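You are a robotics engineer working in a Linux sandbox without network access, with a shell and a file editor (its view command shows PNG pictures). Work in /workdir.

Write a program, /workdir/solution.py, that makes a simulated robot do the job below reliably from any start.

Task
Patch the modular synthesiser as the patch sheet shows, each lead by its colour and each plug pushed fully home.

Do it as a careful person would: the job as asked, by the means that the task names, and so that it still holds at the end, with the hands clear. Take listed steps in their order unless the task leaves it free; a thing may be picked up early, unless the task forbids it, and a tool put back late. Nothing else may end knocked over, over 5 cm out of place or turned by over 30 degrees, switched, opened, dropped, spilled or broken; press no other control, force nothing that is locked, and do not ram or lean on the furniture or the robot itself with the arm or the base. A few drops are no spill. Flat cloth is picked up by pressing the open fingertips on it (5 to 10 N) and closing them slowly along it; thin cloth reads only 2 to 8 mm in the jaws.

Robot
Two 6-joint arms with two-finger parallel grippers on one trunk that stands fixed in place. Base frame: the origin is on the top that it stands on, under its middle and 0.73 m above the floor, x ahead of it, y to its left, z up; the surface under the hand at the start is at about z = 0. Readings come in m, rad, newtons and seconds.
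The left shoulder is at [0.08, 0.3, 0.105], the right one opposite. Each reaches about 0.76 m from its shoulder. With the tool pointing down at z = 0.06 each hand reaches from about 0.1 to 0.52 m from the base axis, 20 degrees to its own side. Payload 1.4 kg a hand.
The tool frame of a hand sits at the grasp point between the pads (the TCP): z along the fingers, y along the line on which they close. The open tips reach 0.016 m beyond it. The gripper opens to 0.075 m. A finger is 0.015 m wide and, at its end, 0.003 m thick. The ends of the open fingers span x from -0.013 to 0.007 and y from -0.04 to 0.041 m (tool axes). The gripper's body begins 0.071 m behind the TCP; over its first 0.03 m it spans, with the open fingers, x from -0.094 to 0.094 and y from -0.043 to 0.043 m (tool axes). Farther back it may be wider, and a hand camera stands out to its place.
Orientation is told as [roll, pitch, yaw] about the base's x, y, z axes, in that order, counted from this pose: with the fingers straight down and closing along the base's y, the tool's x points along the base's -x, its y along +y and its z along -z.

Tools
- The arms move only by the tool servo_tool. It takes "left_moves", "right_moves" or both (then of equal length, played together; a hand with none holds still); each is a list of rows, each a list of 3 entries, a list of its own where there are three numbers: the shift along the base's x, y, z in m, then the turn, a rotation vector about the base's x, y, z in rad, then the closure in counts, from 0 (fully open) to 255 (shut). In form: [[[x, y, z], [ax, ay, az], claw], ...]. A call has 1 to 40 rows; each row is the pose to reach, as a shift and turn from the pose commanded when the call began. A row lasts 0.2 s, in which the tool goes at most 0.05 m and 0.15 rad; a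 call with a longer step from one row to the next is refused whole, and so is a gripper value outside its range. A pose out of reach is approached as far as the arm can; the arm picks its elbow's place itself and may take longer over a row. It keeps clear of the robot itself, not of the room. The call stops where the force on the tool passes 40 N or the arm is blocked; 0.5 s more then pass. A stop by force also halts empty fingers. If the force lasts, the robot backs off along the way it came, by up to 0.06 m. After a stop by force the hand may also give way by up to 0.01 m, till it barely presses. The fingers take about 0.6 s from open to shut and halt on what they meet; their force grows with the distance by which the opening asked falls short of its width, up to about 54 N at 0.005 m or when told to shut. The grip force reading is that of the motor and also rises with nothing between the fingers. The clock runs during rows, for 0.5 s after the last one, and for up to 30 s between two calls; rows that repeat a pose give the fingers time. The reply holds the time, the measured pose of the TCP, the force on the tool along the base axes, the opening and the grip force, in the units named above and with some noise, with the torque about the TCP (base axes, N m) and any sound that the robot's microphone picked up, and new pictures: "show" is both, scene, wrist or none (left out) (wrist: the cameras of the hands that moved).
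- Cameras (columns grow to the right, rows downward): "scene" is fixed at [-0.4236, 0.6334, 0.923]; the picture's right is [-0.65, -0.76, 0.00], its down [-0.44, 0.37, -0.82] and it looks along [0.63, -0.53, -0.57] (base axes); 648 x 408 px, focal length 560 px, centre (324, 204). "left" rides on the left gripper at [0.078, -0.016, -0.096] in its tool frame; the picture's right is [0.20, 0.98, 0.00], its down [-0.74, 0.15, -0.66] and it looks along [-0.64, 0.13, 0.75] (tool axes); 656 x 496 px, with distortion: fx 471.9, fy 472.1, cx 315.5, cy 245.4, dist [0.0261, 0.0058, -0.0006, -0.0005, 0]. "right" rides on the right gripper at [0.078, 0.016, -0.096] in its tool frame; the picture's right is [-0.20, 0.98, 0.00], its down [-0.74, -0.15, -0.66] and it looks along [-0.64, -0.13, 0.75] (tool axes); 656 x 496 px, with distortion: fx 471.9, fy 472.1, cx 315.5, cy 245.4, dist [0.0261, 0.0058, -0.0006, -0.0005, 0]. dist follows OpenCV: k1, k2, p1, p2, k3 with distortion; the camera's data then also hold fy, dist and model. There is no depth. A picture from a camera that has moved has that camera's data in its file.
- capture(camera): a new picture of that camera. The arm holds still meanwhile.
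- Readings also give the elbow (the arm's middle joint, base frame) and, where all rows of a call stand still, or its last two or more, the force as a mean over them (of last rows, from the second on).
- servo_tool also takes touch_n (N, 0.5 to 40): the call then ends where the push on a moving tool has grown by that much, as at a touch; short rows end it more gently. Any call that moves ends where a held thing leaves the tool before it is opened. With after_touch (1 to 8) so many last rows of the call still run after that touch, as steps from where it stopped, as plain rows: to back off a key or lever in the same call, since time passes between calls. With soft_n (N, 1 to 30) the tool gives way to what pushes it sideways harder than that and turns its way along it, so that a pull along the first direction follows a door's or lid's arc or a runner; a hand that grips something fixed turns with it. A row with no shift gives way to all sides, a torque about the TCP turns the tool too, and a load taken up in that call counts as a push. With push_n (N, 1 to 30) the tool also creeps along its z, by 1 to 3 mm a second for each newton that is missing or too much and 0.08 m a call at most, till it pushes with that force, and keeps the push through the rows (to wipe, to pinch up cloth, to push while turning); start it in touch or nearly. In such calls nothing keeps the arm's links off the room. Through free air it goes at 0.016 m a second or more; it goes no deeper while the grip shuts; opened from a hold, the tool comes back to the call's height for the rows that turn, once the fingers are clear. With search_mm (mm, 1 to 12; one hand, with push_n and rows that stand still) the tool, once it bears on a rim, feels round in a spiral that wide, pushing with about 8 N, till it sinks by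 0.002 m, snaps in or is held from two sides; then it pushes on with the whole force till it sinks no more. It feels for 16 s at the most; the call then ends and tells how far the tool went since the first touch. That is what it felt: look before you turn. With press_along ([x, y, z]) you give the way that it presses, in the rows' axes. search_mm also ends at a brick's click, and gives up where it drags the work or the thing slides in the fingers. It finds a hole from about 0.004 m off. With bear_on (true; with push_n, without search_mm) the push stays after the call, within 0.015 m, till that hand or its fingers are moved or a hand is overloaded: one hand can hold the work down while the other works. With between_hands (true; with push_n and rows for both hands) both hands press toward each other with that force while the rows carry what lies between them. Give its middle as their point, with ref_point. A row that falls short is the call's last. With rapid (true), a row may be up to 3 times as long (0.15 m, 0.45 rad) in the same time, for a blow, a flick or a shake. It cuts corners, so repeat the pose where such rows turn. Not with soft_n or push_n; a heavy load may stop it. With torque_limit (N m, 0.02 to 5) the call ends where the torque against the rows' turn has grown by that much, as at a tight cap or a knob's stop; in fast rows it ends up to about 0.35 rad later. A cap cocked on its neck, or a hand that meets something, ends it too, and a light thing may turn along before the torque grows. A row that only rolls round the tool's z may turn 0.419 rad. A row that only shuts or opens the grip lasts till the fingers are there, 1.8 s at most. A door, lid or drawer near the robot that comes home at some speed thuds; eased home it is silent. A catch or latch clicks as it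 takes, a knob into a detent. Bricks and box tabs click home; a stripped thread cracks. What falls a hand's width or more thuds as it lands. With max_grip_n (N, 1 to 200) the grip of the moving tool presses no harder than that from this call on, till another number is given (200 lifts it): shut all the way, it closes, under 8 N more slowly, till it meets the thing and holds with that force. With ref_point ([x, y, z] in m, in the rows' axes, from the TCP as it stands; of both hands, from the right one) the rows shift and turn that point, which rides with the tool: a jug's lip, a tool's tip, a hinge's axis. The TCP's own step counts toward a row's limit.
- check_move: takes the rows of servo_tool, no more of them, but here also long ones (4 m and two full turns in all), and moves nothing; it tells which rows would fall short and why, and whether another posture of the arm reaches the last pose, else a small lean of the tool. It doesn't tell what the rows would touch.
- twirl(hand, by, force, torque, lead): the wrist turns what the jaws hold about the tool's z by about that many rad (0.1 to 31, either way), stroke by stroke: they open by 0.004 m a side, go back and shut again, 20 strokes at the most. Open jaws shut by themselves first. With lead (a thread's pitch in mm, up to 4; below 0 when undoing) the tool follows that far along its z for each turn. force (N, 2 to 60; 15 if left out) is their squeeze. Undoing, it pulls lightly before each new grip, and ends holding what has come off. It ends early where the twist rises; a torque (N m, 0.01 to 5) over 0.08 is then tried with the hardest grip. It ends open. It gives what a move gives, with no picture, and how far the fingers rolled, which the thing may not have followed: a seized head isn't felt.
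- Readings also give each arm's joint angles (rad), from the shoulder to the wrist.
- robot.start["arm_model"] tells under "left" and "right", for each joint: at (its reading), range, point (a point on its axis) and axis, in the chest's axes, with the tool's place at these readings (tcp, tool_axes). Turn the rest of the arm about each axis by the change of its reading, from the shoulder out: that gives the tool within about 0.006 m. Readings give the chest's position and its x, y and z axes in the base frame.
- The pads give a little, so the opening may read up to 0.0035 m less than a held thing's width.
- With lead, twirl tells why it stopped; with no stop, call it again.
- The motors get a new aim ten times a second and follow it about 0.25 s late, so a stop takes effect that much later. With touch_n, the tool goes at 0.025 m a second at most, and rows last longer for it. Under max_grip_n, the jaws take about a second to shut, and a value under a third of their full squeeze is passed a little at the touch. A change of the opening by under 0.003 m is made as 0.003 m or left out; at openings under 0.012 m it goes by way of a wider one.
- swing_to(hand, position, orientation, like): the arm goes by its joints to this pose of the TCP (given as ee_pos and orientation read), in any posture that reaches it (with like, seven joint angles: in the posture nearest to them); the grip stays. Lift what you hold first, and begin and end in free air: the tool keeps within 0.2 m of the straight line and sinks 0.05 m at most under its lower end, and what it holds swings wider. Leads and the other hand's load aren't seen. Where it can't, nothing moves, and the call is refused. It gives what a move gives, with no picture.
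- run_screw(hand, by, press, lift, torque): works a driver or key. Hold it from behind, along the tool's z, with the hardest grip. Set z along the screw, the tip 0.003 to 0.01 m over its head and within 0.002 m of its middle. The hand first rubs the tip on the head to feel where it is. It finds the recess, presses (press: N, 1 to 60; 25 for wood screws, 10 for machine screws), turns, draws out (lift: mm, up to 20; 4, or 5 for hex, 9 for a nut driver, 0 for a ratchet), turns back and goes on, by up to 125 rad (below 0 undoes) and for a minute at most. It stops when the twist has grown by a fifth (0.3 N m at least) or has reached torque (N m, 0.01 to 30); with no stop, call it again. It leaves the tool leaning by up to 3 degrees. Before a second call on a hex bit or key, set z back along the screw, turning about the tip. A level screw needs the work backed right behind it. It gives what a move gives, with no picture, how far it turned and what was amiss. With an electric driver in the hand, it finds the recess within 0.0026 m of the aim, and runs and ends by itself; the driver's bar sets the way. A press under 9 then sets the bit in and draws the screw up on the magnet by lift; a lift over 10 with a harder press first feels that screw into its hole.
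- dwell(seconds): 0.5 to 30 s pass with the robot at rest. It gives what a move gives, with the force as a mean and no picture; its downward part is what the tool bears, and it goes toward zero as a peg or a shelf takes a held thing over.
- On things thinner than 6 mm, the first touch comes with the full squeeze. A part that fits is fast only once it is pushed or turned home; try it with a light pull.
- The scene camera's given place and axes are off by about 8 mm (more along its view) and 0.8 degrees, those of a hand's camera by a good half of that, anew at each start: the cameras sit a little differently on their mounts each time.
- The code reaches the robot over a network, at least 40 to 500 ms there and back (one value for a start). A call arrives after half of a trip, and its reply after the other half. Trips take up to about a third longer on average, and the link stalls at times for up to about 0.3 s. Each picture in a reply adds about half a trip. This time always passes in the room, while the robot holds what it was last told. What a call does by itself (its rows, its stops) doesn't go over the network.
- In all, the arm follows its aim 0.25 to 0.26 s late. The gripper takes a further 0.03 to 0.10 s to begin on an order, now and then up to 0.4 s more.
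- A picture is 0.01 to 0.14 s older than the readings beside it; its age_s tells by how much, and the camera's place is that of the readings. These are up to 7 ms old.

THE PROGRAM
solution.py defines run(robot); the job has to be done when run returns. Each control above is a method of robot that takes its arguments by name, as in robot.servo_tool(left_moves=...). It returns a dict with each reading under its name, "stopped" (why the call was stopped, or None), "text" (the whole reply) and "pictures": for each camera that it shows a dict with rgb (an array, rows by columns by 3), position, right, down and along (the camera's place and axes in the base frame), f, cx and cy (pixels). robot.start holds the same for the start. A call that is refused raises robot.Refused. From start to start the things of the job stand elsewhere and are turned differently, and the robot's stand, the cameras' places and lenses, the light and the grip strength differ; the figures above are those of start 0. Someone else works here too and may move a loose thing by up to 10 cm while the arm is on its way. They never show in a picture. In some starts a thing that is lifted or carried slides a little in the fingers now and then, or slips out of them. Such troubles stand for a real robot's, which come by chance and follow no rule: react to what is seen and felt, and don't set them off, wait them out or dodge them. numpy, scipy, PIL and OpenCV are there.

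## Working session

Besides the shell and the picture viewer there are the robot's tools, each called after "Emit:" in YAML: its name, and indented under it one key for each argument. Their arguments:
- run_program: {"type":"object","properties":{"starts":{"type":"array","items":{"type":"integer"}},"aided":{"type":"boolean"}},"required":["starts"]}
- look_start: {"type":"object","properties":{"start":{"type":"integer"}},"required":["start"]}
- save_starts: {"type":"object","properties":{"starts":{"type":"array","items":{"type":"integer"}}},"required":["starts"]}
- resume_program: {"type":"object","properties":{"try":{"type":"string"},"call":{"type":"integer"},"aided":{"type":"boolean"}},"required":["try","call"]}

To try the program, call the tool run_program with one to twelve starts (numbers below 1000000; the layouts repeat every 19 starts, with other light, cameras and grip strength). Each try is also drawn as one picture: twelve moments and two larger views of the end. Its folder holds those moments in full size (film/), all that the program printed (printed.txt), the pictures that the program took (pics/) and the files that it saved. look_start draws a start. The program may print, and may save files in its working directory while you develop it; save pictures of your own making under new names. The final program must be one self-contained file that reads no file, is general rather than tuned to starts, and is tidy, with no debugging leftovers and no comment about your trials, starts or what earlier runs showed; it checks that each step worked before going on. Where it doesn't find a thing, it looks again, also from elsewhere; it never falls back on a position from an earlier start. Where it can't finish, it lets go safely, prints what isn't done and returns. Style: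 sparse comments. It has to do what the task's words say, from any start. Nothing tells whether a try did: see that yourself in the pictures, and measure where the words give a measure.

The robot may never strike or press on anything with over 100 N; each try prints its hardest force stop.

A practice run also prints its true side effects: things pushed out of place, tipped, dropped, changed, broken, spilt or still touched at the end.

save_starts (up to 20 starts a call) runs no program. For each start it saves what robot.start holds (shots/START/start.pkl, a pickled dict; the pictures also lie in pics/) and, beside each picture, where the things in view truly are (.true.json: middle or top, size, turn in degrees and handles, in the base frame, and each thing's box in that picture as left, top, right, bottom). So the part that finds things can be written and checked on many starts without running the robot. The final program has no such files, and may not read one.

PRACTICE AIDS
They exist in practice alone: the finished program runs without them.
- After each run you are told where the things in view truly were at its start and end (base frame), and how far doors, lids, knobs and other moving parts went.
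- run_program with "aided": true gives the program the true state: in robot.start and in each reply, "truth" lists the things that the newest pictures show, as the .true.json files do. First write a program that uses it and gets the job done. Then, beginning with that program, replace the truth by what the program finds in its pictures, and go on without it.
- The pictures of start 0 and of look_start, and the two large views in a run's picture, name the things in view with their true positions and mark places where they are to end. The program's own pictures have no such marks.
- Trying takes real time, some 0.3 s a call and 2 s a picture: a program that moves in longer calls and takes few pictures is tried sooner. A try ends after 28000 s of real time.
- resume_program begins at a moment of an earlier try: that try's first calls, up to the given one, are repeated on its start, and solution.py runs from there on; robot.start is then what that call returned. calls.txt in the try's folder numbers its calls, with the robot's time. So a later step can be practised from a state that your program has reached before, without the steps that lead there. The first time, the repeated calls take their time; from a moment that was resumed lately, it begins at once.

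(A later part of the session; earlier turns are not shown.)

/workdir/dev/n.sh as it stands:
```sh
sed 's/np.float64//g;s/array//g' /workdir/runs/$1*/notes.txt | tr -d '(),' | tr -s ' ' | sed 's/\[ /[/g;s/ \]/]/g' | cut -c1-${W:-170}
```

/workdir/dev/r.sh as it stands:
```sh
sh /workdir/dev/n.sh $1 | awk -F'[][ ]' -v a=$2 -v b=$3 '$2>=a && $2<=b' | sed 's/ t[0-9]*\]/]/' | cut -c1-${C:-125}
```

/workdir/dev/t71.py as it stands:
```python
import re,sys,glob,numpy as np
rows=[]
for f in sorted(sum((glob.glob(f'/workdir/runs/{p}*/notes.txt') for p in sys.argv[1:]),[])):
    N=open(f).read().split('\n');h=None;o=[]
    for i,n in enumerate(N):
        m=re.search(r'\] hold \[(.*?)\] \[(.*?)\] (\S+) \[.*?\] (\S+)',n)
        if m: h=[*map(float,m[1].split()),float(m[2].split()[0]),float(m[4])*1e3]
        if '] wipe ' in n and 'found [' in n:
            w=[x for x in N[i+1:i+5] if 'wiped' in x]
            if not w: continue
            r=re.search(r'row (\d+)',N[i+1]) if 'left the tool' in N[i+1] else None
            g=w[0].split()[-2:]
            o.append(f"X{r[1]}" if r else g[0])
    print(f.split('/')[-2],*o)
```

```bash
cd /workdir && sed -n 1,380p src/e_job.py
```

```text
class Job:
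    def __init__(self, robot):
        readings = dict(robot.start)
        self.arms = [Arm(robot, name, readings) for name in ("left", "right")]
        self.room = Room(self.arms)
        self.panel = self.room.panel
        self.patch = {}
        self.last_seen = {}
        self.misses, self.doubts = Counter(), Counter()
        self.unseen = set()
        self.tried = []
        self.random = np.random.default_rng(0)

    def glance(self, arm, p, azimuth, lean, claw):
        q = arm.nearest(p, facing(rad(azimuth) * arm.side, rad(lean)), margin=0.08)[0]
        arm.send(arm.through([q]), claw)
        return arm.look()

    def find_panel(self, arm, higher):
        for x, y, lean in ((0.19, 0.12, 3), (0.19, 0.02, 20), (0.14, 0.04, -5)):
            if not self.panel.sightings:
                self.panel.sight(arm, self.glance(arm, [x, y * arm.side, 0.17 + higher], -30, lean, 255))
            for aside in (0.04, -0.01, 0.08):
                p = np.clip(self.panel.at(-0.1, aside * arm.side, 0.12 + higher), [0.13, -0.2, 0], [0.27, 0.2, 1])
                if self.panel.sight(arm, self.glance(arm, p, -10, 8, 255)):
                    return True
        return False

    def survey(self, higher):
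        """Find the panel, and with its help the errors of the arms and their cameras."""
        self.panel.forget()
        views = {arm: [self.glance(arm, [0.24, 0.33 * arm.side, 0.16], 0, 10, 0)] for arm in self.arms}
        for arm in self.arms:
            arm.offsets, sighted = USUAL_OFFSETS, 0
            if self.find_panel(arm, higher):
                for x, y, z, azimuth, lean, claw in SURVEY:
                    view = self.glance(arm, self.panel.at(x, y * arm.side, z + higher), azimuth, lean, claw)
                    if self.panel.sight(arm, view):
                        self.panel.calibrate(self.arms)
                        arm.gains = arm.gains * self.panel.white_balance(view) ** 0.6
                        sighted += 1
                    if not claw:
                        views[arm].append(view)
                arm.find_eye(views[arm])
            D('eye',sighted,mm(arm.eye),arm.gains) #DBG
            arm.send(arm.through([arm.nearest([0.24, 0.36 * arm.side, 0.16], facing(0, rad(10)))[0]]), 255)
            if sighted < 3 or not self.panel.calibrate(self.arms):
                return False
        self.room.board = self.panel.p, self.panel.R
        D('panel',mm(self.panel.p),deg(heading(self.panel.R[:,0])),deg(self.arms[0].offsets),deg(self.arms[1].offsets)) #DBG
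        return True

    def find_panel_again(self, arm):
        for x, y, distance in ((0, 0.07, 0.23), (0, -0.03, 0.27), (-0.08, 0.08, 0.27), (0.07, 0.03, 0.3), (0, 0.16, 0.3)):
            view = self.room.look_at(arm, self.panel.at(x, y * arm.side), distance, -rad(15) * arm.side, rad(25))
            found = view and self.panel.track(view, *self.panel.search(view))
            D('refind',found and mm(found[0]-self.panel.p)) #DBG
            if found:
                self.panel.place(*found)
                return True
        return False

    def read_patch(self):
        """Read the sheet until two views of it agree."""
        patches = []
        for arm in self.arms:
            for distance, turn in ((0.36, 0), (0.33, -15), (0.4, 8), (0.3, -25), (0.37, -8)):
                p, R = self.room.sheet_pose()
                view = self.room.look_at(arm, p - 0.014 * R[:, 0], distance, rad(turn) * arm.side, rad(77))
                found = view and read_sheet(view, p, R)
                D('sheet',found and (found[2],mm(self.panel.local(found[0])),deg(heading(found[1][:,0])))) #DBG
                if found:
                    p, R, patch = found
                    self.room.sheet = p, yawed(heading(R[:, 1]) - np.pi / 2) @ rot([0, SHEET_LEAN - np.pi / 2, 0])
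                    if patch and patch in patches:
                        self.patch = patch
                        break
                    patches.append(patch)
            self.room.park(arm)
            if self.patch:
                return True
        return False

    def spot(self, view, colour):
        """The loose plugs of a colour in this view, the one with most free cable first, and places where there may be more."""
        p, R = self.room.sheet_pose()
        page = np.mgrid[-0.18:0.12:20j, -0.21:0.21:20j, 0:1].reshape(3, -1).T @ R.T + p
        post = np.mgrid[-0.012:0.012:2j, -0.012:0.012:2j, 0:0.034:2j].reshape(3, -1).T
        posts = [self.panel.jack(jack) + post for jack in self.patch[colour] if jack in self.room.seated]
        ignored = view.silhouettes([page] + posts)
        found, hints = Outline(view, colour).plugs(ignored)
        if not found and view.mask(colour).any():
            brightest = np.percentile(view.hsv[..., 2][view.mask(colour) > 0], 99)
            found, more = Outline(view, colour, 0.53 * brightest).plugs(ignored)
            hints = more or hints
        _, labels, stats, _ = cv2.connectedComponentsWithStats(view.mask(colour))
        free = stats[labels, cv2.CC_STAT_AREA] * (labels > 0)
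        plugs = []
        for centre, axis in sorted(found, key=lambda plug: (-sample(free, view.pixels(plug[0])).round(), -plug[0][0])):
            if centre[2] < BODY_R:
                centre = view.on_plane(view.pixels(centre), BODY_R * UP)[0]
            plugs.append((centre, unit(level(axis)) if centre[2] < 0.015 or abs(axis[2]) < 0.22 else axis))
        return plugs, hints

    def find_leads(self):
        views = []
        for places in (((-0.1, 0), (0.04, 0)), ((-0.22, 25), (-0.04, -20), (0.09, 10))):
            for arm in self.arms:
                for beyond, azimuth in places:
                    target = level(self.room.sheet_pose()[0]) + [beyond, 0.31 * arm.side, 0]
                    view = self.room.look_at(arm, target, 0.28, rad(azimuth) * arm.side)
                    if view:
                        views.append(view)
                        self.last_seen.update({colour: centre for colour in self.patch for centre, _ in self.spot(view, colour)[0]})
                self.room.park(arm)
            D('leads',{c:mm(p) for c,p in self.last_seen.items()}) #DBG
            if len(self.last_seen) == len(self.patch):
                break
        if views:
            self.room.find_table(views)

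    def landing(self, arm, aside):
        p = level(self.panel.at(-0.03, aside * arm.side))
        p[0] = max(p[0], 0.25)
        return p

    def find_plugs(self, arm, colour):
        places = [(self.last_seen[colour], 0.25)] if colour in self.last_seen else []
        places += [(level(self.panel.at(x, y * arm.side)), 0.3) for x, y in
                   ((0.03, 0.3), (0.18, 0.3), (-0.1, 0.25), (0, 0.1), (0.32, 0.32), (-0.14, 0.05), (0.1, 0.42), (0, -0.1))]
        closer = 0
        while places:
            target, distance = places.pop(0)
            view = self.room.look_at(arm, target, distance, heading(target - arm.base) + self.random.uniform(-0.5, 0.5))
            plugs, hints = self.spot(view, colour) if view else ([], [])
            D('find',colour,mm(target),view is not None,[(mm(c),deg(heading(a)),deg(np.arcsin(a[2]))) for c,a in plugs],mm(hints)) #DBG
            if plugs:
                return plugs
            if hints and closer < 4:
                self.last_seen[colour] = hints[0]
                places.insert(0, (hints[closer % len(hints)], 0.2))
                closer += 1
        return []

    def fits(self, arm, plug, slant, R, opening, margin=0.07):
        q = arm.solve(plug[0] - R @ planned_hold(slant)[:3], R, margin)
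        lift = 0.003 + 0.01 * min(plug[1][2], 0) + (opening / 2 + 0.002) * abs(R[2, 1])
        return q is not None and self.room.clearance(arm, q, opening, lift) >= 0

    def grasp(self, arm, plug, opening):
        """The best way to take a loose plug: its cost, the plug's slant in the fingers, and the tool's axes."""
        options, best = [], None
        for skew, roll, slant in product((0, -12, 12, -24, 24, -33, 33), range(-175, 181, 5), SLANTS):
            R = holding(yawed(rad(skew)) @ plug[1], rad(slant), rad(roll))
            if R[2, 2] < -0.5 and R[2, 0] < 0.6 and abs(R[2, 1]) < 0.78:
                repeats = sum(norm(R - other) < 0.3 for other in self.tried)
                awkward = (R[2, 1] / 0.3) ** 2 + (R[2, 1] / 0.36) ** 4 + (skew / 21) ** 2
                options.append((SLANTS[slant] + awkward + 3 * repeats, rad(slant), R))
        for cost, slant, R in sorted(options, key=lambda option: option[0]):
            if best and cost >= best[0]:
                break
            for width, penalty in ((0.012, np.inf), (opening, 3), (opening + 0.01, 1), (opening + 0.02, 0)):
                if not self.fits(arm, plug, slant, R, width):
                    break
                if cost + penalty < (best[0] if best else np.inf):
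                    best = cost + penalty, slant, R
        return best

    def hover(self, arm, plug, grasp, opening, spot):
        """Go over the plug and spot it from close by. Gives the plug and the grasp as they are then, or None."""
        for leeway in (0.3, 0.6, 0.9):
            cost, slant, R = grasp
            p = plug[0] - R @ planned_hold(slant)[:3] + 0.05 * unit(UP - R[:, 2] - 0.8 * R[2, 1] * R[:, 1])
            q = arm.nearest(p, R, arm.seed(p, R))[0]
            before, claw = plug, claw_for(opening + 0.014 * abs(R[:, 1] @ plug[1]))
            plug = self.room.travel(arm, q, self.room.crossing_height(arm, q), claw) and spot(plug)
            D('hover','x','cost',grasp[0],deg(grasp[1]),R[2].round(2),'skew',deg(np.arcsin(R[:,1]@before[1])),plug and (mm(self.panel.local(plug[0])),mm(plug[0]-before[0]),deg(heading(plug[1])),deg(np.arcsin(plug[1][2]))));truth(arm,G['colour'],1) #DBG
            if not plug:
                break
            if norm(plug[0] - before[0]) < 0.015 and angle_between(plug[1], before[1]) < leeway:
                turn = wrapped(heading(plug[1]) - heading(before[1])) if abs(plug[1][2]) < 0.4 else 0
                for turned in (yawed(np.clip(turn, -0.15, 0.15)) @ R, R):
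                    if leeway > 0.8 or self.fits(arm, plug, slant, turned, 0.016, margin=0):
                        return plug, (cost, slant, turned)
            grasp = self.grasp(arm, plug, opening)
            if grasp is None:
                break
        self.tried.append(R)
        return None

    def pick(self, arm, plug, grasp, opening, spot):
        """Take up the plug under the hand."""
        arm.hold, R = planned_hold(grasp[1]), grasp[2]
        self.tried.append(R)
        middle, play = arm.hold[:3], opening / 2 - BODY_R
        lying = abs(plug[1][2]) < 0.4
        rolled = lying * play * R[2, 1] * (level(R[:, 1]) + np.sign(R[2, 1]) * UP)
        depth = 0.007 if lying else 0.002
        above, leans = arm.joints(), arm.events["lean"]
        if arm.bring(middle, plug[0] + rolled + 0.016 * UP, R):
            arm.adjust(plug[0] + rolled + 0.012 * UP - arm.place_of(middle))
        # The hand bears on the springy cable as it comes down, which may shove the plug away.
        for left in range(4, -1, -1):
            shift = plug[0] + rolled - depth * UP - arm.place_of(middle)
            if arm.events["lean"] > leans or self.room.clearance(arm, arm.shifted(arm.joints(), shift), lift=0.012) < -0.006:
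                D('   retreat') #DBG
                arm.send(arm.through([above], 0.015))
                return False
            arm.creep(shift)
            blocked = arm.read("contact_force")[2] > 16
            plug = left and not blocked and spot(plug)
            off = plug and plug[0] + rolled - arm.place_of(middle)
            D('   low',(plug or None) and (mm(off@R),mm(off[2]),deg(np.arcsin(plug[1][2]))),arm.read('contact_force'));truth(arm,G['colour']) #DBG
            if not plug or norm(off) > 0.045 or (-0.005 < off @ plug[1] < 0.0035 and abs(level(off) @ R[:, 1]) < play and off[2] > -0.004):
                break
            arm.creep(0.5 * level(off) + (0.012 if abs(off @ R[:, 1]) > play else 0.003) * UP)
        if rolled[2] > 0.001 or blocked:
            # The upper finger would pass over the plug unless the hand sinks while they close.
            arm.send([arm.pushing(arm.joints(), -3 * UP, middle)] * 4, claw_for(0.016))
            D('   staged',mm(arm.place_of(middle)),arm.read('contact_force'),arm.read('opening')) #DBG
            arm.grip(255)
        else:
            arm.grip(255, sink=depth / 2)
        if not arm.holds_something() and arm.read("contact_force")[2] < 5:
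            D('   deeper',arm.read('contact_force')) #DBG
            arm.grip(claw_for(opening))
            arm.nudge(-0.007 * UP)
            arm.grip(255, sink=0.003)
        if 0.007 < arm.read("opening") < 0.0101:
            # Pinched at the very tips, it would work loose.
            D('   shallow',arm.read('opening')) #DBG
            arm.grip(claw_for(0.017))
            arm.grip(255, sink=0.005)
        state(arm,'gripped');truth(arm,G['colour']) #DBG
        if arm.holds_something() and arm.read("opening") < 0.0128:
            arm.nudge(0.06 * unit(UP - R[:, 2]), 0.015)
            if arm.holds_something():
                return True
        self.let_go(arm, opening)
        return False

    def take_plug(self, arm, colour, opening):
        def spot(plug):
            plug = min(self.spot(arm.look(), colour)[0], key=lambda other: norm(other[0] - plug[0]), default=None)
            if plug:
                self.last_seen[colour] = plug[0]
            return plug

        options = []
        for rank, plug in enumerate(self.find_plugs(arm, colour)):
            self.last_seen[colour] = plug[0]
            grasp = self.grasp(arm, plug, opening)
            options += [(grasp[0] + 0.6 * rank + 4 * (self.panel.beside(plug[0]) < 0), plug, grasp)] if grasp else []
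        found = options and self.hover(arm, *min(options, key=lambda option: option[0])[1:], opening, spot)
        return bool(found) and self.pick(arm, *found, opening, spot)

    def take_cable(self, arm, colour):
        """Take up a lead whose plugs can't be got at, by a stretch of its cable that lies free on the table."""
        target = level(self.last_seen.get(colour, self.landing(arm, 0.28)))
        view = self.room.look_at(arm, target, 0.22, heading(target - arm.base), rad(15))
        if not view or not view.mask(colour).any():
            return False
        points = view.on_plane(np.argwhere(view.mask(colour))[::2, ::-1], BODY_R * UP)
        for point in sorted(points[::40], key=lambda point: abs(norm(point - target) - self.random.uniform(0.04, 0.08)))[:30]:
            near = points[norm(points - point, axis=1) < 0.017]
            _, spread, axes = np.linalg.svd((near - near.mean(0)) / np.sqrt(len(near)), full_matrices=False)
            if len(near) > 40 and spread[0] > 0.008 and spread[1] < 0.002:
                for cable in ((near.mean(0), axes[0]), (near.mean(0), -axes[0])):
                    grasp = self.grasp(arm, cable, PICK_OPENINGS[0])
                    if grasp and self.hover(arm, cable, grasp, PICK_OPENINGS[0], lambda _: cable):
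                        return self.pick(arm, cable, grasp, PICK_OPENINGS[0], lambda _: None)
        return False

    def grip_seated(self, arm, jack):
        """Shut the fingers where the plug in this jack stands. Gives by how much they missed that place, or None."""
        for slant in rad([28, 36, 44]):
            arm.hold = planned_hold(slant)
            middle = arm.hold[:3]
            for R in self.approaches(arm, jack, arm.hold)[:3:2]:
                p = self.panel.jack(jack) + 0.04 * UP - R @ middle
                arrived = self.room.travel(arm, arm.nearest(p, R, arm.seed(p, R))[0], 0.18, claw_for(0.02))
                found = arrived and self.panel.confirm(arm.look())
                D('unplug',jack,bool(found)) #DBG
                if found:
                    centre = found[0] + found[1] @ (JACKS[jack] + HOME_Z * UP)
                    arm.adjust(centre + 0.022 * UP - arm.place_of(middle))
                    arm.creep(centre - arm.place_of(middle))
                    arm.grip(255)
                    state(arm,'gripped');D('   missed',mm(centre - arm.place_of(middle))) #DBG
                    return norm(centre - arm.place_of(middle))
        return None

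    def revisit(self, arm, jack, pull=False):
        """Press once more on the plug in this jack, or pull it out. True if it is in the hand then."""
        colour = self.room.seated.pop(jack)
        missed = self.grip_seated(arm, jack)
        reached = missed is not None and missed < 0.009
        if reached and arm.holds_plug():
            if pull and self.draw_out(arm):
                arm.events -= Counter(pop=1)
                return True
            arm.events["snap"] = 0
            self.press(arm, arm.hold[:3], -UP)
        if not reached or arm.holds_something():
            self.room.seated[jack] = colour
        if missed is not None:
            self.let_go(arm)
        return False

    def draw_aside(self, arm, colour):
        """Bring what was taken from among the leads to the side, step by step; let go if one of them holds it back."""
        p, R = self.landing(arm, HALF_WIDTH + 0.07) + 0.14 * UP, facing(rad(50) * arm.side)
        path = arm.through([self.room.raised(arm, arm.aimed_joints(), 0.17), arm.nearest(p, R, arm.seed(p, R))[0]], 0.015)
        for step, q in enumerate(path):
            if not arm.send([q]) or arm.lag() > 0.016:
                D('   snag',step,mm(arm.lag()),arm.read('contact_force')) #DBG
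                arm.send(path[max(step - 3, 0):step + 1][::-1])
                self.last_seen[colour] = level(arm.pose()[0])
                self.let_go(arm)
                return False
        return True

    def draw_out(self, arm):
        """Lift the held plug off the panel, pulling harder and harder if it sticks."""
        middle = arm.hold[:3]
        clear = arm.place_of(middle)[2] + 0.012
        arm.send(arm.through([arm.shifted(arm.joints(), 0.022 * UP)], 0.008))
        for force in (10, 14, 18, 22):
            if arm.place_of(middle)[2] < clear:
                arm.send(arm.through([arm.pushing(arm.joints(), force * UP, middle)], 0.006))
                D('   pull',force) #DBG
        free = arm.place_of(middle)[2] > clear
        arm.send(arm.through([arm.shifted(arm.joints(), 0.025 * free * UP)], 0.01))
        return free

    def take(self, arm, colour):
        """Get hold of the lead: by a loose plug or, where that fails again and again, by its cable or its seated plug."""
        turn = self.misses[colour] % (len(PICK_OPENINGS) + 1)
        seated = [jack for jack in self.patch[colour] if jack in self.room.seated]
        if turn < len(PICK_OPENINGS):
            taken = self.take_plug(arm, colour, PICK_OPENINGS[turn])
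        else:
            taken = self.revisit(arm, seated[0], pull=True) if seated else self.take_cable(arm, colour)
        if taken and self.room.seated and self.panel.beside(arm.pose()[0]) < 0:
            taken = self.draw_aside(arm, colour)
        self.misses[colour] += 1
        if taken and arm.holds_plug():
            self.misses[colour], self.tried = 0, []
        return taken

    def haul(self, arm):
        """Lift a lead so that its other plug comes down beside the synthesiser."""
        R = rot([0, -rad(40), 0]) @ facing(rad(60) * arm.side)
        q = arm.nearest(self.landing(arm, 0.29) + 0.32 * UP, R, margin=0.1, weight=0.02)[0]
        return any(self.room.travel(arm, q, height, step=0.025) for height in (0.3, 0.12))

    def hand_over(self, arm, colour):
        """Swing the lead over the synthesiser's front and lay its held end on the far side, for the other hand."""
        self.haul(arm)
        stations = []
        for aside, z in ((0.12, 0.4), (-0.06, 0.39), (-0.14, 0.27), (-0.22, 0.15), (-0.24, 0.08)):
            p = self.landing(arm, aside) + [-0.06 * (z > 0.2), 0, z]
            R = facing(heading(p - arm.base), 0.3 + 1.5 * z)
            stations.append(arm.nearest(p, R, arm.seed(p, R), 0.12, 0.01)[0])
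        done = arm.send(takewhile(lambda q: self.room.clearance(arm, q) > -0.01, arm.through(stations, 0.02)))
        D('handed',done,mm(self.panel.local(arm.pose()[0])));truth(arm,colour,1) #DBG
        self.last_seen[colour] = level(arm.pose()[0])
        self.let_go(arm)
        return done and self.hand_for(colour) is not arm

    def lay_down(self, arm, colour):
        """Put the held plug beside the synthesiser, turned so that it is easy to take."""
        centre, axis = in_hand(arm.hold)
        fixed = [arm.side * JACKS[jack, 1] for jack in self.patch[colour] if jack in self.room.seated]
        spot = self.landing(arm, np.clip(fixed[0] + 0.2, 0.215, 0.28) if fixed else 0.24)
        spot[2] = max((centre + PIN_END * axis)[2] + 0.008, 0.028)
        for turn in (110, 90, 70, 140) if fixed else (-90, -110, -70, 90):
            R = holding(direction(heading(spot - arm.base) + rad(turn) * arm.side), np.sign(arm.hold[3]) * np.pi / 2)
```

```bash
cd /workdir && sed -n 381,700p src/e_job.py
```

```text
            q = arm.solve(spot, R)
            if q is not None and self.room.clearance(arm, q) > 0:
                break
        else:
            q = arm.nearest(spot + 0.02 * UP, facing(0))[0]
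        above = arm.shifted(q, 0.04 * UP)
        if self.room.travel(arm, above, self.room.crossing_height(arm, above), step=0.025):
            arm.nudge(-0.04 * UP)
        D('laid',turn,mm(arm.pose()[0]-spot)) #DBG
        self.last_seen[colour] = level(arm.pose()[0])
        self.let_go(arm)

    def let_go(self, arm, opening=0.022):
        arm.grip(claw_for(opening))
        arm.send(arm.through([arm.shifted(arm.aimed_joints(), height * UP, weight) for height, weight in ((0.04, 0.2), (0.09, 0.02))], 0.015))

    def measure(self, arm, colour):
        """Hold the plug over the table to see how it sits in the fingers."""
        for azimuth in (50, -10, 85):
            p, R = self.landing(arm, HALF_WIDTH + 0.05) + 0.1 * UP, facing(rad(azimuth) * arm.side)
            q = arm.nearest(p, R, arm.seed(p, R))[0]
            if arm.holds_plug() and self.room.travel(arm, q, self.room.crossing_height(arm, q), step=0.025):
                if arm.see_hold(colour):
                    return True
        return False

    def wipe(self, arm, colour, slant, effort):
        """Swing the lightly held plug toward the fingers' line by stroking its pin against the synthesiser's cheek."""
        hold = arm.hold
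        centre, axis = in_hand(hold)
        reach = (centre - PINCH) @ axis + PIN_END

        def poses(p, R, x, oblique, first):
            azimuth = heading(R[:, 0]) + arm.side * (np.pi / 2 - oblique)
            tilt, last = max(hold[3] - first, rad(35)), slant - rad(20) - 0.4 * (oblique - rad(5))
            low = reach * np.cos(tilt) - 0.035
            stations = ((0.08, 0.02, first), (0.043, low, first), (reach * np.sin(tilt) - 0.006, low, first),
                        (0.003, 0.0, first), (0.011, -0.002, last))
            spot = p + R @ [x, arm.side * HALF_WIDTH, 0]
            return [(spot + out * direction(azimuth) + z * UP - facing(azimuth, lean) @ PINCH, facing(azimuth, lean)) for out, z, lean in stations]

        def joints_for(stations):
            path = [arm.nearest(*pose, arm.seed(*pose))[0] for pose in stations]
            return path[:-1] + [arm.pushing(path[-1], (5 + effort) * unit(level(stations[0][1][:, 0])), PINCH)]

        def possible(way):
            stations = poses(self.panel.p, self.panel.R, *way)[1::3]
            qs = [arm.solve(*pose, 0.06) for pose in stations]
            return all(q is not None for q in qs) and self.room.clearance(arm, qs[0]) > 0 and arm.within_limits(joints_for(stations)[-1])

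        ways = [(x, rad(oblique), np.clip(hold[3] - rad(45), 0, rad(most)))
                for oblique in (5, 12, 20, 28, 36, 45) for most in (20, 13, 5) for x in (0.0, 0.045, -0.045)]
        way = next(filter(possible, ways), None)
        p, R = self.panel.at(-0.05, arm.side * (HALF_WIDTH - 0.03), 0.11), self.panel.R @ facing(rad(12) * arm.side)
        p[0] = max(p[0], 0.17)
        found = way and self.room.travel(arm, arm.nearest(p, R, arm.seed(p, R))[0], 0.12, step=0.025) and self.panel.confirm(arm.look())
        D('wipe',way and (way[0],deg(way[1:])),deg(slant),'found',found and mm(found[0]-self.panel.p)) #DBG
        if not found:
            return self.find_panel_again(arm)
        path = joints_for(poses(*found, *way))
        if arm.send(arm.through([self.room.raised(arm, path[0], 0.15), *path[:2]], 0.025)):
            arm.grip(255, max(2 - effort, 1))
            arm.send(arm.through(path[2:], 0.005))
        D('   wiped',mm((arm.place_of(PINCH)-found[0])@found[1]-[0,HALF_WIDTH*arm.side,0]),deg(np.arcsin(-arm.pose()[1][2,0])),arm.read('contact_force'),arm.read('gripper_force'),arm.read('opening')) #DBG
        arm.send(arm.through([arm.shifted(arm.joints(), 0.08 * arm.side * self.panel.R[:, 1] + 0.016 * UP)], 0.015), max_grip_n=200)
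        arm.hold = np.r_[WIPED, slant + rad(8), 0]
        return arm.see_hold(colour) or self.measure(arm, colour)

    def approaches(self, arm, jack, hold):
        """Tool axes that set the held plug upright into the jack, best first."""
        centre, axis = in_hand(hold)
        found = []
        for azimuth in rad(np.arange(-120, 121, 10)):
            R = facing(azimuth, hold[3])
            R = turn_onto(R @ axis, -UP) @ R
            p = self.panel.jack(jack) + HOME_Z * UP - R @ centre
            q = arm.solve(p, R, 0.1)
            if q is None or arm.nearest(p + 0.03 * UP, R, q, 0.08)[1] > 1e-3:
                continue
            pressing = arm.pushing(q, -25 * UP, centre)
            middles, radii = arm.spheres(pressing, 0.012)
            trunk = (trunk_distance(middles) - radii)[:-2].min()
            room = self.room.clearance(arm, q, 0.022)
            sight = self.room.distance(np.linspace(p + R @ arm.eye, self.panel.jack(jack), 20)[:-5]).min()
            if room > -0.004 and trunk > -0.012 and arm.within_limits(pressing):
                found.append((0.7 * abs(azimuth - rad(30) * arm.side) + 400 * max(0.008 - room, -trunk, 0) + 200 * max(0.008 - sight, 0), R))
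        return [R for _, R in sorted(found, key=lambda option: option[0])]

    def stir(self, arm, radius):
        """Circle with the pin just over the panel, to push cables away from the jack."""
        q = arm.shifted(arm.aimed_joints(), -0.001 * UP)
        shifts = [radius * min(turn / 3, 1) * direction(turn) for turn in np.arange(0.4, 9.5, 0.4)] + [0.003 * UP]
        arm.send(arm.through([arm.shifted(q, self.panel.R @ np.minimum(shift, [0.015, 1, 1])) for shift in shifts], 0.01))
        D('   stir') #DBG

    def carry(self, arm, jack, R, trailing):
        """Bring the plug over the jack; low along its row if the lead's other plug is to stay on the table."""
        centre, axis = in_hand(arm.hold)
        x, y, _ = JACKS[jack]
        low = trailing and not any(JACKS[other, 0] == x and arm.side * (JACKS[other, 1] - y) > 0 for other in self.room.seated)
        for aside in [arm.side * (HALF_WIDTH + 0.01)] * low + [y]:
            p = self.panel.at(x, aside, 0.025) - R @ (centre + PIN_END * axis)
            if not self.room.travel(arm, arm.nearest(p, R, arm.seed(p, R))[0], p[2] if low else 0.165, step=0.025):
                return False
        return True

    def insert(self, arm, jack, effort):
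        """Lower the plug into the jack by sight and press it home."""
        colour = G['colour'] #DBG
        centre, axis = in_hand(arm.hold)
        tip = centre + PIN_END * axis
        D('insert',colour,jack,'az',deg(heading(-arm.pose()[1][:,0])),'tip',mm(tip)) #DBG
        arm.events["snap"] = push = misses = stirs = 0
        for step in range(32):
            view = arm.look()
            found = self.panel.confirm(view)
            if not found or not arm.holds_plug() or misses > 3 or step > 12 + 5 * (misses + stirs):
                D('   lost',found is None,misses) #DBG
                break
            origin, axes = found
            beyond = (0, 0, 0.002, -0.002)[misses] * unit(level(view.R[:, 2]))
            off = (arm.place_of(tip) - beyond - origin) @ axes - JACKS[jack]
            upright = turn_onto(arm.pose()[1] @ axis, -axes[:, 2])
            D('   off',mm(off),'DOWN' if push else '','tilt',deg(norm(rotvec(upright))),'shift',mm(origin+axes@JACKS[jack]-self.panel.jack(jack)),arm.read('contact_force'),deg(arm.drag)) #DBG
            if push and off[2] < -0.0035:
                if self.press(arm, tip, -axes[:, 2]):
                    return True
                arm.look();truth(arm,colour) #DBG
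                break
            if push == 6 and norm(off[:2]) < 0.002:
                push = 14
                arm.send(arm.through([arm.pushing(arm.joints(), -push * axes[:, 2], tip)], 0.006))
            elif push:
                # The pin stands on the panel, which shows how far from the camera its end is.
                p, R = arm.pose()
                tip += 0.7 * ((view.on_plane(view.pixels(p + R @ tip), origin, axes[:, 2])[0] - p) @ R - tip)
                D('   tip',mm(tip));truth(arm,colour) #DBG
                arm.creep(0.007 * UP)
                push, misses = 0, misses + 1
            elif off[2] > 0.013 or norm(rotvec(upright)) > rad(3.5):
                aim, aimed = arm.pose(arm.aimed_joints())
                arm.bring(tip, aim + aimed @ tip - axes @ (off - 0.009 * UP), upright @ aimed, 0.006)
            elif norm(off[:2]) > 0.0012 or off[2] > 0.006:
                arm.adjust(-axes @ (off - 0.0035 * UP))
            elif stirs < (2 if cable_under(view, arm.place_of(tip)) else bool(effort)):
                self.stir(arm, 0.016 + 0.006 * (stirs > 0 or effort > 1))
                stirs += 1
            else:
                push = 6
                arm.creep(-axes @ (off + 0.004 * UP))
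                D('   landed',mm((arm.place_of(tip) - origin) @ axes - JACKS[jack]),arm.read('contact_force')) #DBG
                arm.send(arm.through([arm.pushing(arm.joints() + arm.drag, -push * axes[:, 2], tip)], 0.006))
        if not self.draw_out(arm):
            return True
        if not found:
            self.find_panel_again(arm)
        return False

    def press(self, arm, tip, way):
        """Push harder and harder until the plug snaps home."""
        for force in (15, 22, 27, 31):
            if not arm.events["snap"]:
                arm.send(arm.through([arm.pushing(arm.joints(), force * way, tip)], 0.008))
                D('   press',force,arm.read('contact_force')) #DBG
        arm.send(arm.through([arm.shifted(arm.joints(), 0.004 * UP)], 0.015))
        return arm.events["snap"] > 0

    def next_jack(self, arm, colour):
        """The open jack from which the cable will hang out farthest toward this arm's side."""
        def overhang(jack):
            options = self.approaches(arm, jack, np.r_[WIPED, rad(30), 0])
            return arm.side * (JACKS[jack, 1] - 0.1 * options[0][1, 0]) if options else -1

        return max(self.open_jacks(colour), key=overhang)

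    def plug_in(self, arm, colour):
        """Bring what the hand has taken to the lead's next jack."""
        jack, first = self.next_jack(arm, colour), len(self.open_jacks(colour)) == 2
        usable = 0 < arm.hold[3] < rad(100) and arm.holds_plug()
        known = usable and arm.see_hold(colour)
        if first:
            self.haul(arm)
        self.last_seen[colour] = self.landing(arm, 0.24)
        known = known or usable and self.measure(arm, colour)
        wipes, tried = 0, []
        while known and len(tried) < 3:
            slants = (slant for slant in rad([26, 32, 38, 44]) if self.approaches(arm, jack, np.r_[WIPED, slant - rad(3), 0]))
            slant = next(slants, rad(30))
            options = self.approaches(arm, jack, arm.hold)
            if wipes < 3 and arm.hold[3] > max(slant + rad(4), rad(40 + 2 * wipes) if options else 0):
                known, wipes = self.wipe(arm, colour, slant, wipes), wipes + 1
                continue
            if not options or arm.hold[3] > rad(52):
                break
            R = min(options, key=lambda R: sum(angle_between(R[:, 1], other[:, 1]) < rad(15) for other in tried))
            if self.carry(arm, jack, R, first) and self.insert(arm, jack, len(tried)):
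                self.room.seated[jack] = colour
                self.let_go(arm)
                truth(arm,colour,1) #DBG
                if not arm.events["snap"]:
                    self.revisit(arm, jack)
                return True
            tried.append(R)
            known = self.measure(arm, colour)
        return False

    def open_jacks(self, colour):
        return [jack for jack in self.patch[colour] if jack not in self.room.seated]

    def order(self):
        """The unfinished leads, far rows first and from left to right, so that they get in each other's way least."""
        return sorted(filter(self.open_jacks, self.patch), key=lambda colour: (-JACKS[self.patch[colour], 0].min(), min(self.patch[colour])))

    def advance(self, arm, colour):
        across = len(self.open_jacks(colour)) == 2 and arm.side * JACKS[self.patch[colour], 1].mean() < -0.01
        return self.take(arm, colour) and (self.hand_over if across else self.plug_in)(arm, colour)

    def make_sure(self, arm, colour, jack, anew):
        """Press on a plug that isn't seen home, or set it anew in case a cable is caught under it."""
        return not self.revisit(arm, jack, pull=anew) or self.plug_in(arm, colour)

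    def attempt(self, step, arm, colour, *more):
        """One go at a lead. It ends with the hand empty."""
        checkpoint(colour) #DBG
        try:
            self.room.park(self.room.other(arm))
            if step(arm, colour, *more):
                failed(False) #DBG
                return True
        except (arm.robot.Refused, ValueError, cv2.error) as error:
            print(f"A go at the {colour} lead broke off: {error}")
            D('ERROR',traceback.format_exc()) #DBG
        if arm.holds_something():
            self.lay_down(arm, colour)
        elif arm.claw == 255:
            self.let_go(arm)
        self.find_panel_again(arm)
        failed(True) #DBG
        return False

    def hand_for(self, colour):
        """The arm on whose side the lead is plugged in or lies; now and then the other one if that gets nowhere."""
        places = [self.panel.jack(jack) for jack in self.patch[colour] if jack in self.room.seated]
        aside = self.panel.local(places[0] if places else self.last_seen.get(colour, self.panel.p))[1]
        return self.arms[bool(aside < 0) != (self.misses[colour] % 8 == 5)]

    def inspect(self):
        """Note which jacks are seen empty and which with their plug fully home. Gives the plugs that are seen neither way."""
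        unseen = {jack: colour for colour, jacks in self.patch.items() for jack in jacks}
        for azimuths, arm, turn in product(((-30, -65), (5, -90)), self.arms, (0, 1)):
            nearest = [jack for jack in unseen if arm.side * JACKS[jack, 1] > -COLUMN]
            if not nearest:
                continue
            self.room.park(self.room.other(arm))
            view = self.room.look_at(arm, self.panel.at(*JACKS[nearest].mean(0)), 0.25, rad(azimuths[turn]) * arm.side, rad(42))
            found = view and (self.panel.confirm(view) or self.panel.track(view, *self.panel.search(view)))
            if found:
                self.panel.place(*found)
                rings = panel_rings(view)
                for jack in list(unseen):
                    place = found[0] + found[1] @ JACKS[jack]
                    if stands_home(view, unseen[jack], place):
                        self.room.seated[jack] = unseen.pop(jack)
                    elif (norm(rings - view.pixels(place), axis=1) < 3).any():
                        del unseen[jack]
                        if jack in self.room.seated:
                            self.last_seen[self.room.seated.pop(jack)] = place
            D('inspect',bool(found),set(unseen)) #DBG
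        return unseen.keys() & self.room.seated.keys()

    def check(self):
        """Look the plugs over and see to the doubtful ones. True if none needed that."""
        for arm in self.arms:
            arm.events["pop"] = 0
        self.unseen = self.inspect()
        doubtful = {jack: self.room.seated[jack] for jack in self.unseen if self.doubts[jack] < 3}
        for jack, colour in doubtful.items():
            self.doubts[jack] += 1
            anew = self.doubts[jack] == 2
            aside = 2 * JACKS[self.patch[colour], 1].sum() - JACKS[jack, 1] if anew else JACKS[jack, 1]
            self.attempt(self.make_sure, self.arms[bool(aside < 0)], colour, jack, anew)
        return not doubtful

    def work(self):
        for _ in range(7):
            for colour in self.order():
                failures = 0
                while self.open_jacks(colour) and failures < 6:
                    failures += not self.attempt(self.advance, self.hand_for(colour), colour)
                if any(arm.events["pop"] for arm in self.arms):
                    break
            if self.check() and not self.order():
                return

    def finish(self):
        for arm in self.arms:
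            if arm.holds_something():
                self.let_go(arm)
            self.room.park(arm)
        if not self.patch:
            print("Not done: the synthesiser or its patch sheet wasn't made out, so nothing is patched.")
        for colour, jacks in self.patch.items():
            if self.open_jacks(colour):
                print(f"Not done: {len(self.open_jacks(colour))} plug(s) of the {colour} lead.")
            elif self.unseen.intersection(jacks):
                print(f"Not confirmed: a plug of the {colour} lead couldn't be seen to stand fully home.")
        scene(self.arms[0].robot,'end');print(len(self.room.seated),'seated;',G['fails'],'fails') #DBG


def run(robot):
    job = Job(robot)
    try:
        if any(job.survey(higher) for higher in (0, 0.01, 0.025, 0.04)) and job.read_patch():
            job.find_leads()
            job.work()
    finally:
        job.finish()
```

```bash
cd /workdir && python3 dev/t71.py 040 | tail -12; F=1 python3 dev/s.py 040 | grep "FAIL\|==" | cut -c1-260
```

```text
040_start66 4.6 4.7 4.9 4.0 5.3 4.7 4.6 4.9 4.0 4.3 3.8 0.1 4.4
040_start69 5.0 4.5 5.3 5.5 4.6 4.4 4.9 5.3 4.3 4.4 5.4 4.7
040_start70 5.3 5.7 3.9 5.3 4.0 5.4 5.4 5.6 5.1 5.1 5.6 5.1
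040_start71 3.9 3.5 4.2 3.8 2.6 4.2 3.6 5.2 4.7 4.3 4.7 4.6
040_start73 5.1 4.3 4.3 5.1 4.5 X13 4.4 4.0 3.8 4.1 4.9 5.4 4.8
040_start74 5.0 3.8 5.2 4.1 5.2 4.4 4.4 3.9 4.3 5.6 4.0 4.8 3.8
040_start75 4.6 5.0 3.6 5.1 5.5 X14 4.1 X15 X14 4.4 3.5 4.5 4.3 5.0 X13 X14 5.3 5.4 4.8 5.4 4.7
040_start91 6.2 4.8 3.7 4.9 4.4 4.8 5.5 5.2 4.9 5.1 4.6 5.0
== 040_start66 12 seated; 4 fails
203 yellow p70 f H84-none R2 FAIL
209 yellow p73 f H84/2 H84/2 l l retreat R0 FAIL
447 blue p150 f H105/10 H120/10 l g10.8 laid R2 FAIL
634 orange p204 f H76/2 l staged g10.7 (4,16,62°) W <left the tool> RS (-5,1,39° s19) R1 FAIL
== 040_start69 12 seated; 1 fails
376 blue p119 f H60/1 l? staged deeper g0.0 R1 FAIL
== 040_start70 12 seated; 1 fails
835 orange p275 f H-60/10 H-60/13 l staged g10.4 laid R5 FAIL
== 040_start71 12 seated; 1 fails
373 blue p121 f f H60/1 l l l l l? g16.6 R1 FAIL
== 040_start73 12 seated; 1 fails
321 green p106 f H60/0 l g10.6 (2,17,55°) W <left the tool> RS (-12,-1,33° s17) R1 FAIL
== 040_start74 12 seated; 1 fails
165 yellow p56 f13 R2 FAIL
== 040_start75 12 seated; 23 fails
282 green p89 f H68/1 H76/2 l staged g10.5 (3,16,78°) W <left the tool> RS (-9,-1,21° s17) R1 FAIL
307 green p97 f f H-90/9 H60/1 H84/4 l l l retreat <left the tool pop> RS TRAVEL R? R1 FAIL
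332 green p106 f H32/0 H60/0 l g5.4 laid R1 FAIL
389 green p124 f7 H84/4 H76/2 l g10.5 (3,17,104°) W <left the tool> RS (-12,3,23° s17) R1 FAIL
432 green p138 f f H84/2 H76/4 l staged g10.5 (11,13,91°) W <left the tool> RS (-11,-3,31° s18) R0 FAIL
459 green p147 f f H60/1 l g10.5 (3,12,76°) W <left the tool> RS (1,26,33° s17) R0 FAIL
568 blue p181 f H68/1 H60/0 l? staged g0.0 R1 FAIL
583 blue p185 f H60/1 l? staged deeper g0.0 R0 FAIL
599 blue p188 f H68/1 l g22.1 R0 FAIL
671 blue p205 f H60/0 l retreat R0 FAIL
683 blue p209 f H76/1 H68/2 l g10.5 (9,20,66°) W <left the tool> RS (-14,-1,42° s18) R0 FAIL
707 blue p217 f H76/11 l staged g10.5 (10,13,79°) W <left the tool> RS (-14,1,33° s17) R1 FAIL
770 purple p236 f H76/3 l staged deeper g0.0 R1 FAIL
909 blue p280 f f H60/9 R1 FAIL
917 blue p284 f H60/26 l l l l l? staged deeper g0.0 R1 FAIL
945 blue p291 f H60/36 l retreat R1 FAIL
957 blue p295 unplug g8.2 missed R1 FAIL
966 blue p297 f R0 FAIL
970 blue p299 f12 R2 FAIL i i
1001 blue p312 f f R2 FAIL
1066 blue p327 f H120/12 R0 FAIL
1072 blue p330 f H120/12 R0 FAIL
1078 blue p333 f R0 FAIL
== 040_start91 12 seated; 2 fails
47 red p22 f H76/1 H84/2 l g0.0 R1 FAIL
293 green p92 f H-75/9 l g10.4 laid R1 FAIL
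```

```bash
cd /workdir && F=1 python3 dev/s.py 040_start75 | cut -c1-230; C=170 sh dev/r.sh 040_start75 89 98
```

```text
== 040_start75 12 seated; 23 fails
282 green p89 f H68/1 H76/2 l staged g10.5 (3,16,78°) W <left the tool> RS (-9,-1,21° s17) R1 FAIL
307 green p97 f f H-90/9 H60/1 H84/4 l l l retreat <left the tool pop> RS TRAVEL R? R1 FAIL
332 green p106 f H32/0 H60/0 l g5.4 laid R1 FAIL
350 green p111 f <thud> H32/0 H60/0 l g10.9 (4,15,70°) W (-4,22,34°) I6az-21... @1.1 v-4 P15 snap OK i i
389 green p124 f7 H84/4 H76/2 l g10.5 (3,17,104°) W <left the tool> RS (-12,3,23° s17) R1 FAIL
432 green p138 f f H84/2 H76/4 l staged g10.5 (11,13,91°) W <left the tool> RS (-11,-3,31° s18) R0 FAIL
459 green p147 f f H60/1 l g10.5 (3,12,76°) W <left the tool> RS (1,26,33° s17) R0 FAIL
568 blue p181 f H68/1 H60/0 l? staged g0.0 R1 FAIL
583 blue p185 f H60/1 l? staged deeper g0.0 R0 FAIL
599 blue p188 f H68/1 l g22.1 R0 FAIL
612 blue p192 unplug g10.9 missed <pop> pull (-2,17,28°) I10az-29.... @1.1 v-3 v-3.... @0.6 v-4 P15 snap OK
671 blue p205 f H60/0 l retreat R0 FAIL
683 blue p209 f H76/1 H68/2 l g10.5 (9,20,66°) W <left the tool> RS (-14,-1,42° s18) R0 FAIL
707 blue p217 f H76/11 l staged g10.5 (10,13,79°) W <left the tool> RS (-14,1,33° s17) R1 FAIL
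770 purple p236 f H76/3 l staged deeper g0.0 R1 FAIL
858 orange p262 f f H76/2 l staged g10.5 (5,16,67°) W (-4,22,35° s20) (-1,19,27°) I13az70..... @0.8 v-3 v-9 P15 snap OK i i i
909 blue p280 f f H60/9 R1 FAIL
917 blue p284 f H60/26 l l l l l? staged deeper g0.0 R1 FAIL
945 blue p291 f H60/36 l retreat R1 FAIL
957 blue p295 unplug g8.2 missed R1 FAIL
966 blue p297 f R0 FAIL
970 blue p299 f12 R2 FAIL i i
1001 blue p312 f f R2 FAIL
1006 blue p315 unplug g10.5 missed <pop> (0,19,31°) I8az-20.... @1.0 v-2 v-2... @0.1 v-4 P27 snap RS P31 OK
1066 blue p327 f H120/12 R0 FAIL
1072 blue p330 f H120/12 R0 FAIL
1078 blue p333 f R0 FAIL
1082 blue p335 unplug g10.5 missed pull pull <pop> pull (1,16,26°) I8az-19... @2.2 v-4 P22 snap OK
1130 blue p341 f H60/0 H68/1 l g10.9 (1,17,55°) W (1,16,24°) I10az109... stir... stir... @1.0 v-1 v-2.. @1.1 v0 v-0... @1.6 v3 v3... @1.1 v1 v1 lostFalse (-2,21,37°) I10az-0 lostTrue R1 (-2,22,37°) I10az70..... stir... stir. @1.3 
[89 c284] find green [250.2 -205.5 0.] True [[296.9 -244. 10.] -50.3 0.0] []
[90 c286] hover x cost 1.114 68 [0.37 -0.09 -0.92] skew 12 [22.5 -274.1 -46.2] [3.5 1.1 -4.2] -54.0 0.0
[91 c288] hover x cost 1.589 76 [0.24 -0.17 -0.96] skew -0 [23.1 -275.7 -46.2] [0.5 -1.6 0.] -53.6 0.0
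[92 c292] low [0. -0.4 -0.2] 0.2 0.0 [-2.7 0.6 11.5]
[92 c293] staged [299.2 -244.1 5.9] [0.5 0.4 2.5] 0.0156
[92 c294] gripped p=[292.5 -239.3 17.6] z=[0.27 -0.1 -0.96] F=[-0.3 1.5 2.6] open=0.0105 gf=53.7
[93 c296] hold [3. -0.6 16.5] [77.8 1.] 33.5 [1. 1. 1. 0. 0.] 0.0105 
[94 c298] wipe 0.045 [5. 13.] 26 found [-2.2 -0.4 -1.9]
[94 c301] said stopped in row 14 right hand: the held thing left the tool; the commanded pose is now the measured one []
[94 c301] RESYNC 26.6 [0.1 0.3 0.7]
[94 c301] wiped [49.3 -13.4 -2.5] 8.5 [0.1 0.3 0.7] 18.9 0.0
[95 c303] hold [-9.4 0.2 -1.] [21. -1.] 17.3 [0. 0. 0. 0. 0.] 0.0 
[96 c307] refind [0.1 0.6 -1.6]
[96 c307] FAIL real 894.9 cpu 91.58
[96 c307] CHECKPOINT 307 green
[97 c309] find green [250.2 -205.5 0.] True [] [[320.7 -170. 5.8]]
[98 c311] find green [320.7 -170. 5.8] True [[341.7 -180.7 5.8] -6.1 0.0] [[312.7 150.9 5.5]
```

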